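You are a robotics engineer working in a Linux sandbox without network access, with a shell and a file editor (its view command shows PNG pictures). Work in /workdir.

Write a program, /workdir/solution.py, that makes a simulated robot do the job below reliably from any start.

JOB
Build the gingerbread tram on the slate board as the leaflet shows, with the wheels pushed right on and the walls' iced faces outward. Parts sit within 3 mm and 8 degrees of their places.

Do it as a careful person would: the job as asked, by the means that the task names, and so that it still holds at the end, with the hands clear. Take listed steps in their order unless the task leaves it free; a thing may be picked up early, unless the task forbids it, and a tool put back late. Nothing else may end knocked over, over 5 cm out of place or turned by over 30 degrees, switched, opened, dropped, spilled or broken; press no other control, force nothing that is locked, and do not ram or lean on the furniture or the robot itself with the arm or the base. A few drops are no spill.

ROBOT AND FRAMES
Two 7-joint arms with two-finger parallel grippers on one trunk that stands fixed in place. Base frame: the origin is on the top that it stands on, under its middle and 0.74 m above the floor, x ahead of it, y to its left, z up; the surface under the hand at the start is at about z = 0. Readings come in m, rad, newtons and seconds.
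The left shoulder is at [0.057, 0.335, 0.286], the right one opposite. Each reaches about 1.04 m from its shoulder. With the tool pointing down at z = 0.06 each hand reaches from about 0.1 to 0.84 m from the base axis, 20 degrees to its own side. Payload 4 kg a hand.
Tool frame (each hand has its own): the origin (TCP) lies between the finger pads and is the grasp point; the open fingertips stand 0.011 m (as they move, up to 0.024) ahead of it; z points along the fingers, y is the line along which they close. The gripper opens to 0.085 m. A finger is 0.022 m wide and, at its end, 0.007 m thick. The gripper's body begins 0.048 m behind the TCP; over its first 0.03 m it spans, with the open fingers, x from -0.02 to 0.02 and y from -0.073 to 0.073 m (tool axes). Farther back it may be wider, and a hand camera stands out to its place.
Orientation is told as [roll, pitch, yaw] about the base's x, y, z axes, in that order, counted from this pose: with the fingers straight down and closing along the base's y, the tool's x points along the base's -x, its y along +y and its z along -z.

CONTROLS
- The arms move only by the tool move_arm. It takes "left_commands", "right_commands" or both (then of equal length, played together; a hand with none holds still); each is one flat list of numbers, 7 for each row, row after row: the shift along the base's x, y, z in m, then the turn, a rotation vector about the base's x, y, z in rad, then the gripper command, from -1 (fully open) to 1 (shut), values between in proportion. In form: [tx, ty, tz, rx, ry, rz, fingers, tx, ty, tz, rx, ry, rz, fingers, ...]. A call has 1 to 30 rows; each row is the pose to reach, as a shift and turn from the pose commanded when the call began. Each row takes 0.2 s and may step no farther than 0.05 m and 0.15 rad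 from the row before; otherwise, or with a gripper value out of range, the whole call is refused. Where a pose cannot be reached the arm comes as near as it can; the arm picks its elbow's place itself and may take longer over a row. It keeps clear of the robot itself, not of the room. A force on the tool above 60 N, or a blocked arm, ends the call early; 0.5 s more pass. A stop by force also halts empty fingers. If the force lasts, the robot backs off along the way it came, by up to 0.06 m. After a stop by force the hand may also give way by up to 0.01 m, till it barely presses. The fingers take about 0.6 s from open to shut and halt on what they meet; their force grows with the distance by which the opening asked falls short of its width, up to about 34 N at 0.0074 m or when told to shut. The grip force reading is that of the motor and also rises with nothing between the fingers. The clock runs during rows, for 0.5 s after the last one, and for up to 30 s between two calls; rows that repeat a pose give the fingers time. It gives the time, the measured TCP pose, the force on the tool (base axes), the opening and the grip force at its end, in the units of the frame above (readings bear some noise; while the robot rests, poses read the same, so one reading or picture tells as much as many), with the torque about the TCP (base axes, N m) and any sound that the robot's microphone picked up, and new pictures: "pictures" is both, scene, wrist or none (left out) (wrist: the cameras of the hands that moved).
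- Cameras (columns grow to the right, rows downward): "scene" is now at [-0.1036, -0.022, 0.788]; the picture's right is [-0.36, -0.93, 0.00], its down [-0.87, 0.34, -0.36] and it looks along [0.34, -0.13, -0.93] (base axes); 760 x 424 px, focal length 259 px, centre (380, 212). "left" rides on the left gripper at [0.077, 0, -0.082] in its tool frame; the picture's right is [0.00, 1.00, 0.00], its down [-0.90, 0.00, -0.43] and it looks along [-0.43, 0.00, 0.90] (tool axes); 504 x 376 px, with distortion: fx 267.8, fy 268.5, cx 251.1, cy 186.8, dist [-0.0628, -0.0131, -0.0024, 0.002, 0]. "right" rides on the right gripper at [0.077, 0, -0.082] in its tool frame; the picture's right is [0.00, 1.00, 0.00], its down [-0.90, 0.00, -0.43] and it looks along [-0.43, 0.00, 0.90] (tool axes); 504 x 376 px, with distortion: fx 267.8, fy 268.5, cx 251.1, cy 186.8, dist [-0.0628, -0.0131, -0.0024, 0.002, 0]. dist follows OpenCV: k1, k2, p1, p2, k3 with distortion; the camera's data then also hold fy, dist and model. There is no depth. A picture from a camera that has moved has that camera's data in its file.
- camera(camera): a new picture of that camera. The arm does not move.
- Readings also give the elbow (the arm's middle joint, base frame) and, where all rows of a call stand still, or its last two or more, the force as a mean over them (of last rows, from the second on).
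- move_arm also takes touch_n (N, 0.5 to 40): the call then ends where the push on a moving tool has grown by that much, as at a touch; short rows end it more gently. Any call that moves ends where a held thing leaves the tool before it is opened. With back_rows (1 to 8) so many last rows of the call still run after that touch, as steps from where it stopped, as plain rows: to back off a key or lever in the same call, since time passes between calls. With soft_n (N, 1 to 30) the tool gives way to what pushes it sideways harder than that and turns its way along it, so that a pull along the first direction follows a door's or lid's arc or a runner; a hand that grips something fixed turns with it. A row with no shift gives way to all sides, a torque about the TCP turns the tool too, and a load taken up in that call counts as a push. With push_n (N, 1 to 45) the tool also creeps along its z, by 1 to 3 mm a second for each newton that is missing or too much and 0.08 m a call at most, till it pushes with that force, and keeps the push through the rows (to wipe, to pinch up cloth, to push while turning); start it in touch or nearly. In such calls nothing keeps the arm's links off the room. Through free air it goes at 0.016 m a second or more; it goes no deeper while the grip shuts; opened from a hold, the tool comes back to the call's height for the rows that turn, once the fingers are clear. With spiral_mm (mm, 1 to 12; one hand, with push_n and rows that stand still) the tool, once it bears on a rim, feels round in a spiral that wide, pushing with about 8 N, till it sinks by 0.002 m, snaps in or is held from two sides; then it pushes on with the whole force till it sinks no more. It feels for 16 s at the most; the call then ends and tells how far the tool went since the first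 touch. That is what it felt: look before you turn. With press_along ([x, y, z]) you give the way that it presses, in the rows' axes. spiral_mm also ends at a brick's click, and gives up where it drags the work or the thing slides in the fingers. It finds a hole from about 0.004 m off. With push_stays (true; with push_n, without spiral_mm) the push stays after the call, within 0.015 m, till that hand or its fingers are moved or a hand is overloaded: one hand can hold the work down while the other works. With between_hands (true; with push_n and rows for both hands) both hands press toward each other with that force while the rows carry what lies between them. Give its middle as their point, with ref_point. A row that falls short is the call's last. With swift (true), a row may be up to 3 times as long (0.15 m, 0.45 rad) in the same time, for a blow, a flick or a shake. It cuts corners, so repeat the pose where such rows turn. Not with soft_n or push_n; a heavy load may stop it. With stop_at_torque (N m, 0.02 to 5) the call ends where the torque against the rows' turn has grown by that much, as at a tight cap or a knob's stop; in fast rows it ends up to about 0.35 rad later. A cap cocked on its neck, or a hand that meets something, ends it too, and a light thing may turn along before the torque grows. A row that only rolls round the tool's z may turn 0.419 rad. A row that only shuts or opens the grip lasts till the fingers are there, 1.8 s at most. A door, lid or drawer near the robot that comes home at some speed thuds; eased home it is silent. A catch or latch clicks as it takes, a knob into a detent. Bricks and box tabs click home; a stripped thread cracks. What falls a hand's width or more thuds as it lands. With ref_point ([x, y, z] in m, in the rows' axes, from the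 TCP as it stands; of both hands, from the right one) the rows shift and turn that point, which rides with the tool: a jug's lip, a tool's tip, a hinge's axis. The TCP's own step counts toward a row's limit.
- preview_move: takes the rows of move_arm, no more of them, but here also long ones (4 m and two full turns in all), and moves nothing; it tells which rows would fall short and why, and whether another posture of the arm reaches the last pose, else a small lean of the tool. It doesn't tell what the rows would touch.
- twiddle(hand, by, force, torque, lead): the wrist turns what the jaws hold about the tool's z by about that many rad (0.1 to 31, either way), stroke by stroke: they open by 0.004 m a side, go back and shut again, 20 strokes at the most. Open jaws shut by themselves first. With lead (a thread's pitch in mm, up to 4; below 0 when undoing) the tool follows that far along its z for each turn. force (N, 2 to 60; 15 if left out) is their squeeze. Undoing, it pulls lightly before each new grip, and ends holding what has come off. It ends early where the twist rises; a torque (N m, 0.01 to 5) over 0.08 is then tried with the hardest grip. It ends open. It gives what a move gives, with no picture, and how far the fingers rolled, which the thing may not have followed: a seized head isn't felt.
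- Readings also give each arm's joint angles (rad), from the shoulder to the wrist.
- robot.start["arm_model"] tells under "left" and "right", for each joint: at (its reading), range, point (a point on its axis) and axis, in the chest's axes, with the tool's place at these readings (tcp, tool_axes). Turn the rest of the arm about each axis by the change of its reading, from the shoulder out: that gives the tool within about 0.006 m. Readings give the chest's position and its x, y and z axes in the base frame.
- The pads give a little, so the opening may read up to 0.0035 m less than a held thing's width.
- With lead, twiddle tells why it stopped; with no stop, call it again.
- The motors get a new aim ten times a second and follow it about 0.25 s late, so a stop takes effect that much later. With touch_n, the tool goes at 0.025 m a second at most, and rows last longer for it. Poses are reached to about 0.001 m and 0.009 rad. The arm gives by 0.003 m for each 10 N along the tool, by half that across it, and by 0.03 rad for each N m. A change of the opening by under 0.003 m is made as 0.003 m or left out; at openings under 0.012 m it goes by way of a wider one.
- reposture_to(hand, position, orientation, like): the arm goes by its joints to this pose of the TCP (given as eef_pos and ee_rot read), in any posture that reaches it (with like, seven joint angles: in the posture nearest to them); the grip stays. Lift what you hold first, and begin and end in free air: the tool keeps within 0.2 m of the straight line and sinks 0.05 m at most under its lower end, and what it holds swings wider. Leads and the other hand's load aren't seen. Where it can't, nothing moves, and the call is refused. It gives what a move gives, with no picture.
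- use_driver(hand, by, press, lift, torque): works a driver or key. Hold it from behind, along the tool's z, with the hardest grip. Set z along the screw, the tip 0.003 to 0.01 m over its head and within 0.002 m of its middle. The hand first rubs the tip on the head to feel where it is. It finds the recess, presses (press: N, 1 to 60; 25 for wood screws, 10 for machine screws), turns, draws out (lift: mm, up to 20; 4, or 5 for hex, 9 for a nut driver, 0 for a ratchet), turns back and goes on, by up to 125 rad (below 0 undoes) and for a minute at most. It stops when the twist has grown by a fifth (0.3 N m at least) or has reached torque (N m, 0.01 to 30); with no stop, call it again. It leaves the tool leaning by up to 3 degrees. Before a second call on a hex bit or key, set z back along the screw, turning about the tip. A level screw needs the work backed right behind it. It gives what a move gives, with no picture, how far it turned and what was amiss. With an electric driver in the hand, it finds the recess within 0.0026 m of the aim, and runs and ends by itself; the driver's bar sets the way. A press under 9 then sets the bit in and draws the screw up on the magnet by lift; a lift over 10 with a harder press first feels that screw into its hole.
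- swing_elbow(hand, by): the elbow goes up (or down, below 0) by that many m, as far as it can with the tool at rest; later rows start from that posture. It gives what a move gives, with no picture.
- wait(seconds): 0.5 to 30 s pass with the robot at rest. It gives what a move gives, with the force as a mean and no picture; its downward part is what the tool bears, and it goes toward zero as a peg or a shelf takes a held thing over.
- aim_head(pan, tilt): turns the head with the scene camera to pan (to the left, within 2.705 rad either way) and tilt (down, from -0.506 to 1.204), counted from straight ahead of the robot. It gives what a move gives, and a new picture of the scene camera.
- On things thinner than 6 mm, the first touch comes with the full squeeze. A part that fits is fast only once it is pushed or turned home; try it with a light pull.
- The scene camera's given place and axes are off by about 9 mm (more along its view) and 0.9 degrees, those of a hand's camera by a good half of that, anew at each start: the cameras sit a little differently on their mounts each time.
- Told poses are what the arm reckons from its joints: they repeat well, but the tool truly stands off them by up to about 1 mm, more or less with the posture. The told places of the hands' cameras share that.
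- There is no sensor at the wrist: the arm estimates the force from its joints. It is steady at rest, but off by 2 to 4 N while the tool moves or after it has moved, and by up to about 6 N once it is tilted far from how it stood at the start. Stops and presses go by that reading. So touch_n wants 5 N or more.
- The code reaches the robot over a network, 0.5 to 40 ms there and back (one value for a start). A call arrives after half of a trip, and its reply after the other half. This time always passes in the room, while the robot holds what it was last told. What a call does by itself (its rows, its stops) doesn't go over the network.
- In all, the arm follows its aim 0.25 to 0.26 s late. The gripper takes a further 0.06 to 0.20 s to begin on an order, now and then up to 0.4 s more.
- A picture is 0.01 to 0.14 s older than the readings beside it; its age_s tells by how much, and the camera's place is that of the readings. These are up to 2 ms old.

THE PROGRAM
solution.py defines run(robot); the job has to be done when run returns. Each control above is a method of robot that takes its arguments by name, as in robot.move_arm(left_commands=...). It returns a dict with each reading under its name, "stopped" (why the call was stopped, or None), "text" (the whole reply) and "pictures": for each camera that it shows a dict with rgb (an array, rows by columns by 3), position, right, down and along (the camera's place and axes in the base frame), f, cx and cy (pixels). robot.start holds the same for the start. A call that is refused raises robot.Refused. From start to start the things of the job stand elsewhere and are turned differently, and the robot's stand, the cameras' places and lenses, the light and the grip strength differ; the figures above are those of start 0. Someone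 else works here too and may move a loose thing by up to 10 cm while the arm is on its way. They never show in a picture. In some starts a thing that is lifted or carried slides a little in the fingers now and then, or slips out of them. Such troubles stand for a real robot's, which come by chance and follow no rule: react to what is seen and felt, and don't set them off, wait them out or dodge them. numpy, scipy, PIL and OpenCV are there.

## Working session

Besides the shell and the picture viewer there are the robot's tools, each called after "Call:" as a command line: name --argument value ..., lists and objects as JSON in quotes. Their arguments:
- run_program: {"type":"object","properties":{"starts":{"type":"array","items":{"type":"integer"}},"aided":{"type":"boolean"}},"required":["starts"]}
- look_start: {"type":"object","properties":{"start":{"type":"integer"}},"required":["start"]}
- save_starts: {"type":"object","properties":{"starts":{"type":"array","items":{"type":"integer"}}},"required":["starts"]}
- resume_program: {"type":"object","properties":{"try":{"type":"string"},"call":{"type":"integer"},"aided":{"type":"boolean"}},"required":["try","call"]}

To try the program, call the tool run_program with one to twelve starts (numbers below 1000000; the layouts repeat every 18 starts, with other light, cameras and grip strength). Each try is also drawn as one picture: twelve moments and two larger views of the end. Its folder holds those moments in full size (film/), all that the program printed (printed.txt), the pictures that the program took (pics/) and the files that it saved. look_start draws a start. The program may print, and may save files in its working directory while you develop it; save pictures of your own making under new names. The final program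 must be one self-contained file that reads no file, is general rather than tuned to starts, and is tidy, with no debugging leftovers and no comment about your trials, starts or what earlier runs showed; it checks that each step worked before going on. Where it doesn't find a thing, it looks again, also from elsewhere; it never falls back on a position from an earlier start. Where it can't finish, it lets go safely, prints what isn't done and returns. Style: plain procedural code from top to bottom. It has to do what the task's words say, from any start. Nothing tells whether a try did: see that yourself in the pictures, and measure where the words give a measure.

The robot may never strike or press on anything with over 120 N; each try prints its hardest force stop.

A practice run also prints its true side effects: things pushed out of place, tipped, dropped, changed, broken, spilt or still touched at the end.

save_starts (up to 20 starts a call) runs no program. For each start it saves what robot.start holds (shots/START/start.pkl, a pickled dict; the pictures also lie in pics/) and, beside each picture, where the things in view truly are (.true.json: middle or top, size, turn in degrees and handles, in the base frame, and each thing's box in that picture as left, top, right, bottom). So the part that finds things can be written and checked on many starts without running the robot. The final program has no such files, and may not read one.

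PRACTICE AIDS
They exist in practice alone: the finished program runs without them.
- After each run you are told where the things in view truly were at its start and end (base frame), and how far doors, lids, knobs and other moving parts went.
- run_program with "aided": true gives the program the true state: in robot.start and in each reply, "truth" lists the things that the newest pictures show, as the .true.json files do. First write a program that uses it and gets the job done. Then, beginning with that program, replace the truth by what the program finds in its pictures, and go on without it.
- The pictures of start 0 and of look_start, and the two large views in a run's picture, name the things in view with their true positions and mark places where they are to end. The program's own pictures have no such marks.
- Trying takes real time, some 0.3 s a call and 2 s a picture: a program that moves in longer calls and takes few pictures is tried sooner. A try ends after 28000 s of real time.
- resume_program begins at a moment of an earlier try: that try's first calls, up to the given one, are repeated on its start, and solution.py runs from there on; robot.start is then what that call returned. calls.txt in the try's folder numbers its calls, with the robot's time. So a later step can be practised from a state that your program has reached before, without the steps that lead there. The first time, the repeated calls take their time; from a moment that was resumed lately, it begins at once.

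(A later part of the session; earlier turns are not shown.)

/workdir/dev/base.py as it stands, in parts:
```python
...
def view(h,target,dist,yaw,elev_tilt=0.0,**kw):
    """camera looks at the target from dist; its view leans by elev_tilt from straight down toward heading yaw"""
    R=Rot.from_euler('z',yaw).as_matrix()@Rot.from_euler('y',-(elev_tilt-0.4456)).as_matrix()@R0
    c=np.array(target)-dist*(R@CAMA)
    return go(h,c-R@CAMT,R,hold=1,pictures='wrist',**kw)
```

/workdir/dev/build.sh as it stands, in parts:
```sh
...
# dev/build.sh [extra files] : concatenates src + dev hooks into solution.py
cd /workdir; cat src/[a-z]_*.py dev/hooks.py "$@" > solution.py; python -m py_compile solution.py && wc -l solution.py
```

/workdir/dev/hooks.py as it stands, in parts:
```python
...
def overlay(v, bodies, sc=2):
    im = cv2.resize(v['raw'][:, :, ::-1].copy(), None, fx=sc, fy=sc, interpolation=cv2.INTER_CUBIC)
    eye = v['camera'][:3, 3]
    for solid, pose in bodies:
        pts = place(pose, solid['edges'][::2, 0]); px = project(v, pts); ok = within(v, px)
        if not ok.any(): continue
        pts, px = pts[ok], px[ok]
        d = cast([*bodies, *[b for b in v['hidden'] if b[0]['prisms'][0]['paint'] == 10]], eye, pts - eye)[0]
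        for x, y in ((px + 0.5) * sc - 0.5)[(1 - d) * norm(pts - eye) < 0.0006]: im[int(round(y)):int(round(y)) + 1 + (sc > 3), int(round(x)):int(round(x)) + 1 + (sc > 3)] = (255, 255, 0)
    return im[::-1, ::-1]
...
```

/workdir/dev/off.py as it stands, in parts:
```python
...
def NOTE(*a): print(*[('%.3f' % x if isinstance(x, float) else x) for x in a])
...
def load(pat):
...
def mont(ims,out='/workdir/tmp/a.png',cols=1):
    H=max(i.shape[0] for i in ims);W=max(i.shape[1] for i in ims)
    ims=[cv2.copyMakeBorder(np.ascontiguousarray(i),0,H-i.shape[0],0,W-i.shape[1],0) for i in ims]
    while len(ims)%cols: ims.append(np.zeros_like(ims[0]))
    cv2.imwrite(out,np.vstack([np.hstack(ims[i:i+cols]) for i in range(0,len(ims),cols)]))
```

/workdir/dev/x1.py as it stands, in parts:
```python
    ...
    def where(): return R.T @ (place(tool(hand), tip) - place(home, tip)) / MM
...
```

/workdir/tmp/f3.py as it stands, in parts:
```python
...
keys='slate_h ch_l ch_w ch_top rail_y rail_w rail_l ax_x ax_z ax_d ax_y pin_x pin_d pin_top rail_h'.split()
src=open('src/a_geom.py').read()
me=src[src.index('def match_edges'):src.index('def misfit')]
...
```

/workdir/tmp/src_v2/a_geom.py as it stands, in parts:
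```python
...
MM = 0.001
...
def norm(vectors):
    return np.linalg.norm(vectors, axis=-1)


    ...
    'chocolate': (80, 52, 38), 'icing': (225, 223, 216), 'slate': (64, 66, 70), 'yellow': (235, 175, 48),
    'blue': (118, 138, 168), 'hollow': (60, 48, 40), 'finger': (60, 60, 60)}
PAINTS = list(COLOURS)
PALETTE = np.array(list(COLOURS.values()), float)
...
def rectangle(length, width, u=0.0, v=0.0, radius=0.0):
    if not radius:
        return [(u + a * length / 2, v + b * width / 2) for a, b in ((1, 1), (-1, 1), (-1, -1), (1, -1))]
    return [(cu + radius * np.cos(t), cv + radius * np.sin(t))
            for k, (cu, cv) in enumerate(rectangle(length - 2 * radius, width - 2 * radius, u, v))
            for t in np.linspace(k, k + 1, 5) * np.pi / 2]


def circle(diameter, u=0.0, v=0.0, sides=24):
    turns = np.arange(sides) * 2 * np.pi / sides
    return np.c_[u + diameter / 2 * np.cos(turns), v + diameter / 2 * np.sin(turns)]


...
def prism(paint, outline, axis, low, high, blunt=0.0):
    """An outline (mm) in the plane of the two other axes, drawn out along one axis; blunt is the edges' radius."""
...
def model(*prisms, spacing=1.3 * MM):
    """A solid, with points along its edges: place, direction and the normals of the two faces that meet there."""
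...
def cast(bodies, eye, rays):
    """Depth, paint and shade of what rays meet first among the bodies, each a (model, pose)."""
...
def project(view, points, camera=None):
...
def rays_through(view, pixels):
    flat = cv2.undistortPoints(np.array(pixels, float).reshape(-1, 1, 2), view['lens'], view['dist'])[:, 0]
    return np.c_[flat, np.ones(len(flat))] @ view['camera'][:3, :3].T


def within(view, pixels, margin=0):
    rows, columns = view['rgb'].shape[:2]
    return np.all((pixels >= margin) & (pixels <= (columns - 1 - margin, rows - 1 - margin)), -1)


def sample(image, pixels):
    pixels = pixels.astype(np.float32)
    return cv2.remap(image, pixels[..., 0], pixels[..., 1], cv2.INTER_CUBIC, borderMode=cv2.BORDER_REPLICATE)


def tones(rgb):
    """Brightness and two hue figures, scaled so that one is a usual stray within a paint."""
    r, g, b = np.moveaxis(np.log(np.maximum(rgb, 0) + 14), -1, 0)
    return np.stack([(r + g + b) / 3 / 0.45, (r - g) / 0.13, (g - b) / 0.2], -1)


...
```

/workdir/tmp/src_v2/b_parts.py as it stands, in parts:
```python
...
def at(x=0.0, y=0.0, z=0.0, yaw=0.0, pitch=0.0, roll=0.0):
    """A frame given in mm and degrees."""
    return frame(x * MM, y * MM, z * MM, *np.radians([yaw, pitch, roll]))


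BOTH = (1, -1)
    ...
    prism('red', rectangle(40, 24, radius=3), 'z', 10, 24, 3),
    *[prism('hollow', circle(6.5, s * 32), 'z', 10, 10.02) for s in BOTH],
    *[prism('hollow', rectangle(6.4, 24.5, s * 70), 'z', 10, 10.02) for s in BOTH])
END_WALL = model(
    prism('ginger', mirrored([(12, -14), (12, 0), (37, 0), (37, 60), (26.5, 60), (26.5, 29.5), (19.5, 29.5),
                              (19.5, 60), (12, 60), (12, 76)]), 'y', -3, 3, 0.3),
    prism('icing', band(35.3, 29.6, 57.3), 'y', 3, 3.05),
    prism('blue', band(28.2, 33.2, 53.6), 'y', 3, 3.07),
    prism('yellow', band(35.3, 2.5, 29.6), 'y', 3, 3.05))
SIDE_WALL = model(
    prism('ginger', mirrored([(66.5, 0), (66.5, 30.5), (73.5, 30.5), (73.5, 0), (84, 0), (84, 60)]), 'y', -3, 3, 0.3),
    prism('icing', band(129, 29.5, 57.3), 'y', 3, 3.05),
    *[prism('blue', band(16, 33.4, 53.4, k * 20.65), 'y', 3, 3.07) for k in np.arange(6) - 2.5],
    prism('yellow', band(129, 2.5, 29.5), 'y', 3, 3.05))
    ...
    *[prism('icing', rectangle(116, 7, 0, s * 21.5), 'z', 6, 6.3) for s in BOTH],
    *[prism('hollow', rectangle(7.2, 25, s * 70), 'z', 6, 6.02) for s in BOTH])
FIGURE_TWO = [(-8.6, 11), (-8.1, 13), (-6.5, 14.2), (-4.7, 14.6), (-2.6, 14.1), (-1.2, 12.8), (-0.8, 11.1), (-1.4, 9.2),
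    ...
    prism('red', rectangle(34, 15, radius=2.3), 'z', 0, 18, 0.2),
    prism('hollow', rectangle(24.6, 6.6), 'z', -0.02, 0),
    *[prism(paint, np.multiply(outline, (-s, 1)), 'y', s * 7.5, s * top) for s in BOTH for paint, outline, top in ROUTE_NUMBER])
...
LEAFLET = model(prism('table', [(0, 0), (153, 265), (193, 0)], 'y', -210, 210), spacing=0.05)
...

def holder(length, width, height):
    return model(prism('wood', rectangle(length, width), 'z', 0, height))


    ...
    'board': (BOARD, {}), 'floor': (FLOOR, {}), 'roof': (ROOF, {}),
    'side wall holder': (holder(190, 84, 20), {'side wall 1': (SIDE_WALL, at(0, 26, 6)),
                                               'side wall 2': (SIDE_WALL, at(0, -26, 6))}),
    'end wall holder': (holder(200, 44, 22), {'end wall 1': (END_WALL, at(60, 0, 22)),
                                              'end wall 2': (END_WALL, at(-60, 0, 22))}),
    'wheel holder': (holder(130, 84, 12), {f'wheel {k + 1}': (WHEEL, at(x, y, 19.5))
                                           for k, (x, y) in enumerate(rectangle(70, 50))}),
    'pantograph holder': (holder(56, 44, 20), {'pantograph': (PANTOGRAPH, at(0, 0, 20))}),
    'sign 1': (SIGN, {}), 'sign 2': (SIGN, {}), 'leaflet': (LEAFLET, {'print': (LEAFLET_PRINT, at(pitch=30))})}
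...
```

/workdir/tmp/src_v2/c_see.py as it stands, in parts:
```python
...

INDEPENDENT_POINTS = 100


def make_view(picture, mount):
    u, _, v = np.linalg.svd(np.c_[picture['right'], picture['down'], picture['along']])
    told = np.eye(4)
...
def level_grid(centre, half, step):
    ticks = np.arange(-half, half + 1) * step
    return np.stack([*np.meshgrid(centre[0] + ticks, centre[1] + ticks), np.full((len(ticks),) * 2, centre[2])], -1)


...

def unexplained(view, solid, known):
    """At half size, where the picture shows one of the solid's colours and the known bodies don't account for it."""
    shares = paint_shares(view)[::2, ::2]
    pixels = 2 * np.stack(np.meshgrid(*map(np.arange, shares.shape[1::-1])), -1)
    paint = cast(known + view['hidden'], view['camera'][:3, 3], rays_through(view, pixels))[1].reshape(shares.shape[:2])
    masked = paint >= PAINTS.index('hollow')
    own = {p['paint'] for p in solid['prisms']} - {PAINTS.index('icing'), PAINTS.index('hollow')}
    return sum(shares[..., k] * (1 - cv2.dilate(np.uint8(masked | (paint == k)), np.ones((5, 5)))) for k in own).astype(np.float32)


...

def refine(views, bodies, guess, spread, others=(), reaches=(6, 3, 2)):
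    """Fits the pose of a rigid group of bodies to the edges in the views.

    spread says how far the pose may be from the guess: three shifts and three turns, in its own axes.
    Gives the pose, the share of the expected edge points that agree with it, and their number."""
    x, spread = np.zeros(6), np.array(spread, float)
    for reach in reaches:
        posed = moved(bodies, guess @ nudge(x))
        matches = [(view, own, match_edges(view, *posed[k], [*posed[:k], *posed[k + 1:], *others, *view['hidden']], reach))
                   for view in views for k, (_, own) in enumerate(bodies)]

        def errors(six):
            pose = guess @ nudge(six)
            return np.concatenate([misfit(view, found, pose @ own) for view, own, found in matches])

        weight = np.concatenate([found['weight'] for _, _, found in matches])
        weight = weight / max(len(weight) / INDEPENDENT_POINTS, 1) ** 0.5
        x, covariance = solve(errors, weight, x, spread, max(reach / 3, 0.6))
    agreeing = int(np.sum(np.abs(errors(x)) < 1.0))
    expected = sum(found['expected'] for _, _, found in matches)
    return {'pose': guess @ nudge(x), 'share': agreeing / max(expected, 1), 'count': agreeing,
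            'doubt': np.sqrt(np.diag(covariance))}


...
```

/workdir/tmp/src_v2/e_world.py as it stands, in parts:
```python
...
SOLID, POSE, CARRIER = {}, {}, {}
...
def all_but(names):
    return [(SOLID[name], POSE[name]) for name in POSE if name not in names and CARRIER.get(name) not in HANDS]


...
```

View /workdir/tmp/a.png

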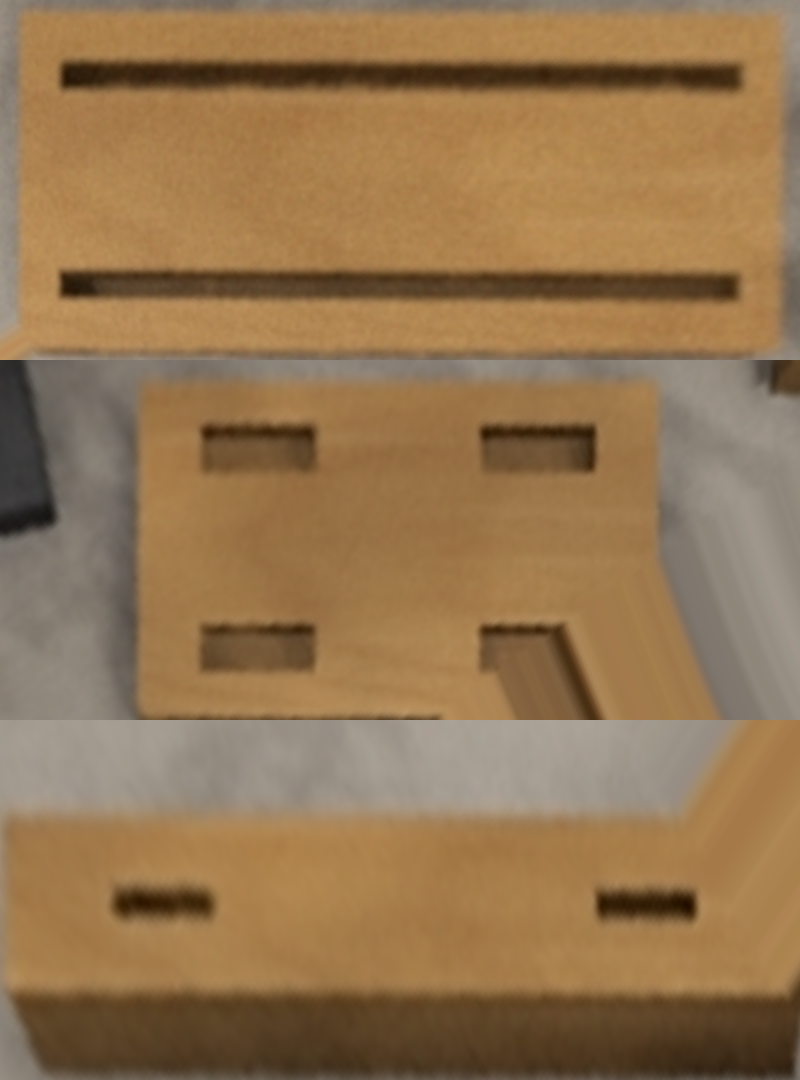

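```bash
cd /workdir && python - <<'EOF'
s=open('src/a_geom.py').read()
s=s.replace("""    'blue': (118, 138, 168), 'hollow': (60, 48, 40), 'finger': (60, 60, 60)}""","""    'blue': (118, 138, 168), 'hollow': (60, 48, 40), 'red hollow': (58, 8, 7), 'finger': (60, 60, 60)}""")
open('src/a_geom.py','w').write(s)
s=open('src/b_parts.py').read()
s=s.replace("prism('hollow', rectangle(24.6, 6.6), 'z', -0.02, 0)","prism('red hollow', rectangle(24.6, 6.6), 'z', -0.02, 0)")
s=s.replace("""    *[prism('hollow', circle(6.5, s * 32), 'z', 10, 10.02) for s in BOTH],
    *[prism('hollow', rectangle(6.4, 24.5, s * 70), 'z', 10, 10.02) for s in BOTH])""","""    *[prism('hollow', circle(6.5, s * 32), 'z', z, z + 0.02) for s in BOTH for z in (-0.02, 10)],
    *[prism('hollow', rectangle(6.4, 24.5, s * 70), 'z', z, z + 0.02) for s in BOTH for z in (-0.02, 10)])""")
s=s.replace("""    *[prism('hollow', rectangle(7.2, 25, s * 70), 'z', 6, 6.02) for s in BOTH])""","""    *[prism('hollow', rectangle(7.2, 25, s * 70), 'z', z, z + 0.02) for s in BOTH for z in (-0.02, 6)])""")
s=s.replace("""def holder(length, width, height):
    return model(prism('wood', rectangle(length, width), 'z', 0, height))""","""def holder(length, width, height, slot=0.0, places=()):
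    return model(prism('wood', rectangle(length, width), 'z', 0, height),
                 *[prism('hollow', rectangle(slot, 6.6, x, y), 'z', height, height + 0.02) for x, y in places])""")
s=s.replace("""    'side wall holder': (holder(190, 84, 20), {'side wall 1': (SIDE_WALL, at(0, 26, 6)),
                                               'side wall 2': (SIDE_WALL, at(0, -26, 6))}),
    'end wall holder': (holder(200, 44, 22), {'end wall 1': (END_WALL, at(60, 0, 22)),
                                              'end wall 2': (END_WALL, at(-60, 0, 22))}),""","""    'side wall holder': (holder(190, 84, 20, 169, [(0, 26), (0, -26)]),
                         {'side wall 1': (SIDE_WALL, at(0, 26, 6)), 'side wall 2': (SIDE_WALL, at(0, -26, 6))}),
    'end wall holder': (holder(200, 44, 22, 24.6, [(60, 0), (-60, 0)]),
                        {'end wall 1': (END_WALL, at(60, 0, 22)), 'end wall 2': (END_WALL, at(-60, 0, 22))}),""")
s=s.replace("(holder(56, 44, 20), {","(holder(56, 44, 20, 16.6, [(0, 0)]), {")
open('src/b_parts.py','w').write(s)
s=open('dev/hooks.py').read()
s=s.replace("['paint'] == 10]","['paint'] == PAINTS.index('finger')]")
open('dev/hooks.py','w').write(s)

s=open('src/c_see.py').read()
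old=s[s.index('def unexplained('):s.index('def refine(')]
new='''def paint_costs(rgb):
    """For each colour and each paint, how badly the two agree, be it in the light or in a shadow."""
    seen = tones(rgb)[..., None, :]
    return np.min([np.sum(((seen - tones(PALETTE * shade)) * (1.8, 1, 1)) ** 2, -1) + rarity for shade, rarity in SHADES], 0)


def unexplained(view, solid, known):
    """At half size, where one of the solid's paints accounts for the picture and the known bodies don't."""
    costs = paint_costs(cv2.blur(view['rgb'], (2, 2))[1::2, 1::2])
    eye = view['camera'][:3, 3]
    rays = rays_through(view, 2 * np.stack(np.meshgrid(*map(np.arange, costs.shape[1::-1])), -1) + 0.5)
    depth, paint, _ = cast(known + view['hidden'], eye, rays)
    ground = eye[:2] + rays[:, :2] * (eye[2] / np.maximum(-rays[:, 2:], 1e-6))
    paint[np.isinf(depth) & (ground != ground.clip(*TABLE)).any(1)] = PAINTS.index('finger')
    paint[np.isfinite(depth) & (cast([body for body in known if body[0] is LEAFLET], eye, rays)[0] < depth + 0.01)] = PAINTS.index('finger')
    costs[..., PAINTS.index('finger')] = 0
    near = cv2.dilate(np.uint8(paint.reshape(costs.shape[:2])[..., None] == np.arange(len(PAINTS))), np.ones((3, 3)))
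    own = costs[..., [p['paint'] for p in solid['prisms'] if p['paint'] < PAINTS.index('hollow')]].min(-1)
    return np.float32(np.clip((np.minimum(np.where(near, costs, 9).min(-1), 9) - own - 1) / 4, 0, 1))


def strays(views, solid, centre, known):
    """The likeliest points around centre where two pictures show something of the solid's colours that isn't known."""
    maps, step = [unexplained(view, solid, known) for view in views], 2.5 * MM
    size = norm(solid['high'] - solid['low'])
    grids = np.array([level_grid((*centre[:2], z), 100, step) for z in np.arange(0.003, 0.17, 0.006)])
    agreement = []
    for grid in grids:
        pixels = [project(view, grid) for view in views]
        seen = np.sort([sample(image, (p - 0.5) / 2) * within(view, p) for view, image, p in zip(views, maps, pixels)], 0)
        agreement.append(cv2.GaussianBlur(np.float32(seen[:-1].sum(0)), None, size / 6 / step))
    agreement = np.array(agreement) / (1 + (norm(grids[..., :2] - centre[:2]) / 0.25) ** 2)
    points = []
    while len(points) < 2 and agreement.max() > 0.02:
        points.append(grids[np.unravel_index(agreement.argmax(), agreement.shape)])
        NOTE('stray', points[-1] / MM, float(agreement.max()))
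        agreement[norm(grids[..., :2] - points[-1][:2]) < size] = 0
    return points


'''
s=s.replace(old,new)
s=s.replace("INDEPENDENT_POINTS = 100\n","INDEPENDENT_POINTS = 100\nTABLE = ((-0.1, -0.65), (0.75, 0.65))\n# How bright a paint may appear, and how unusual that is.\nSHADES = ((1.1, 0), (0.8, 0), (0.58, 0), (0.42, 0.7), (0.3, 1.5), (0.2, 3))\n")
open('src/c_see.py','w').write(s)
EOF
dev/build.sh; cat > tmp/p5.py <<'EOF'
exec(open('/workdir/dev/off.py').read())
ims=[]
for pat in ('030_start9/s571','030_start9/s578','030_start9/s611','030_start14/s802'):
    vs=load(pat); name='pantograph'; K=all_but([name])
    t=time.time(); strays(vs,SOLID[name],POSE['board'][:3,3],K); print(time.time()-t)
    v=vs[1]; m=cv2.resize(unexplained(v,SOLID[name],K),(504,376),interpolation=cv2.INTER_NEAREST)
    im=v['raw'][:,:,::-1].astype(float); im=im*(1-m[...,None])+m[...,None]*[255,0,255]; ims.append(im.astype(np.uint8)[::-1,::-1])
mont(ims,cols=2)
EOF
python tmp/p5.py
```

```text
1549 solution.py
stray [308.22 -36.04   3.  ] 0.063
1.07010817527771
0.9087040424346924
stray [308.22 -28.54   9.  ] 0.040
stray [348.22  31.46 123.  ] 0.023
1.0087051391601562
stray [161.97  94.33   3.  ] 0.046
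stray [336.97  91.83  27.  ] 0.022
0.9777827262878418
```

View /workdir/tmp/a.png

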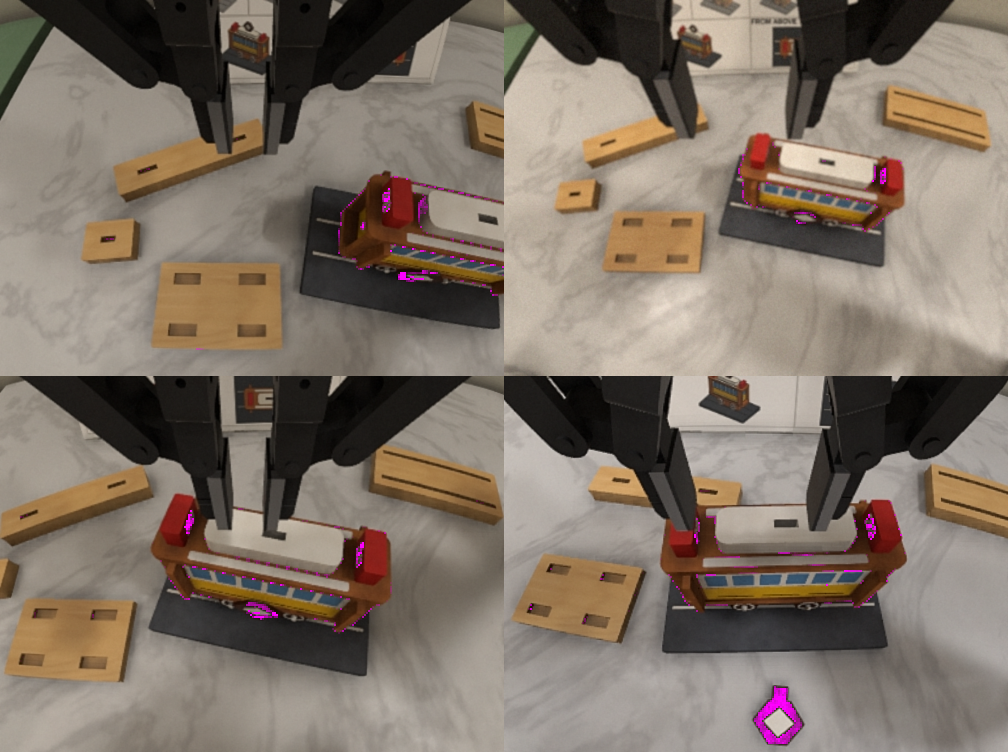

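```bash
cd /workdir && wc -l src/* dev/* && cat dev/build.sh dev/hooks.py dev/rep.sh
```

```text
   278 src/a_geom.py
   103 src/b_parts.py
   169 src/c_see.py
   177 src/d_move.py
   298 src/e_world.py
   485 src/f_build.py
    13 dev/aided_survey.py
    39 dev/base.py
     3 dev/build.sh
     7 dev/crop.py
    92 dev/dims.py
    73 dev/dv.py
    12 dev/dv2.py
    39 dev/hooks.py
    16 dev/mont.py
    22 dev/off.py
    50 dev/parts_param.py
     3 dev/rep.sh
    25 dev/x1.py
    17 dev/x2.py
    35 dev/x3.py
    15 dev/x4.py
    19 dev/x5.py
    28 dev/x6.py
  2018 total
#!/bin/bash
# dev/build.sh [extra files] : concatenates src + dev hooks into solution.py
cd /workdir; cat src/[a-z]_*.py dev/hooks.py "$@" > solution.py; python -m py_compile solution.py && wc -l solution.py


# ---- dev hooks
import time, pickle
np.set_printoptions(precision=2, suppress=True, linewidth=200)
_T0 = time.time(); _N = [0]
def NOTE(*a):
    print('[%d %.0f/%.0f]' % (_N[0], NOW.get('clock', 0), time.time() - _T0), *[('%.3f' % x if isinstance(x, float) else x) for x in a], flush=True, file=open('log.txt', 'a'))
_call = call
def call(control, **k):
    _N[0] += 1
    return _call(control, **k)
_mv = make_view
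def make_view(picture, mount):
    v = _mv(picture, mount); v['raw'] = picture['rgb']; v['n'] = _N[0]
    h = min(HANDS, key=lambda h: norm(tool(h)[:3, 3] - v['told'][:3, 3])); v['hand'] = h; v['width'] = NOW[h + '_grip_width']; v['tools'] = {k: (tool(k), NOW[k + '_grip_width']) for k in HANDS}
    return v
def overlay(v, bodies, sc=2):
    im = cv2.resize(v['raw'][:, :, ::-1].copy(), None, fx=sc, fy=sc, interpolation=cv2.INTER_CUBIC)
    eye = v['camera'][:3, 3]
    for solid, pose in bodies:
        pts = place(pose, solid['edges'][::2, 0]); px = project(v, pts); ok = within(v, px)
        if not ok.any(): continue
        pts, px = pts[ok], px[ok]
        d = cast([*bodies, *[b for b in v['hidden'] if b[0]['prisms'][0]['paint'] == PAINTS.index('finger')]], eye, pts - eye)[0]
        for x, y in ((px + 0.5) * sc - 0.5)[(1 - d) * norm(pts - eye) < 0.0006]: im[int(round(y)):int(round(y)) + 1 + (sc > 3), int(round(x)):int(round(x)) + 1 + (sc > 3)] = (255, 255, 0)
    return im[::-1, ::-1]
def SHOW(label, views):
    ims = [cv2.resize(overlay(v, all_but([]) + [(SOLID[n], tool(CARRIER[n]) @ POSE[n]) for n in POSE if CARRIER.get(n) in HANDS]), (1008, 752)) for v in views]
    cv2.imwrite('s%03d_%s.jpg' % (_N[0], label.replace(' ', '_')), np.hstack(ims), [cv2.IMWRITE_JPEG_QUALITY, 92])
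    names = {id(s): n for n, s in SOLID.items()}
    pickle.dump({'views': [{k: x for k, x in v.items() if k not in ('rgb', 'shares', 'hidden', 'fingers')} for v in views], 'POSE': dict(POSE), 'CARRIER': dict(CARRIER), 'MOUNT': dict(MOUNT), 'OPENING': dict(OPENING),
                 'NOW': {k: x for k, x in NOW.items() if k not in ('robot', 'pictures')}}, open('s%03d_%s.pkl' % (_N[0], label.replace(' ', '_')), 'wb'))
def restore(robot, f):
    d = pickle.load(open('/workdir/runs/' + f, 'rb'))
    NOW.update(d['NOW']); NOW.update(robot.start, robot=robot); POSE.update(d['POSE']); CARRIER.update(d['CARRIER']); MOUNT.update(d['MOUNT'])
    for h in HANDS: OPENING[h] = 0 if load_of(h) else NOW[h + '_grip_width']
    OPENING.update(d.get('OPENING', {})); AIM.update({h: tool(h) for h in HANDS})
    return d
#!/bin/bash
# dev/rep.sh NNN : short report of a batch
for d in /workdir/runs/$1_start*; do echo "== $(basename $d)"; grep -E "TROUBLE|SLID|CHECK|short|fallen|stray" $d/log.txt | cut -c1-190; done
```

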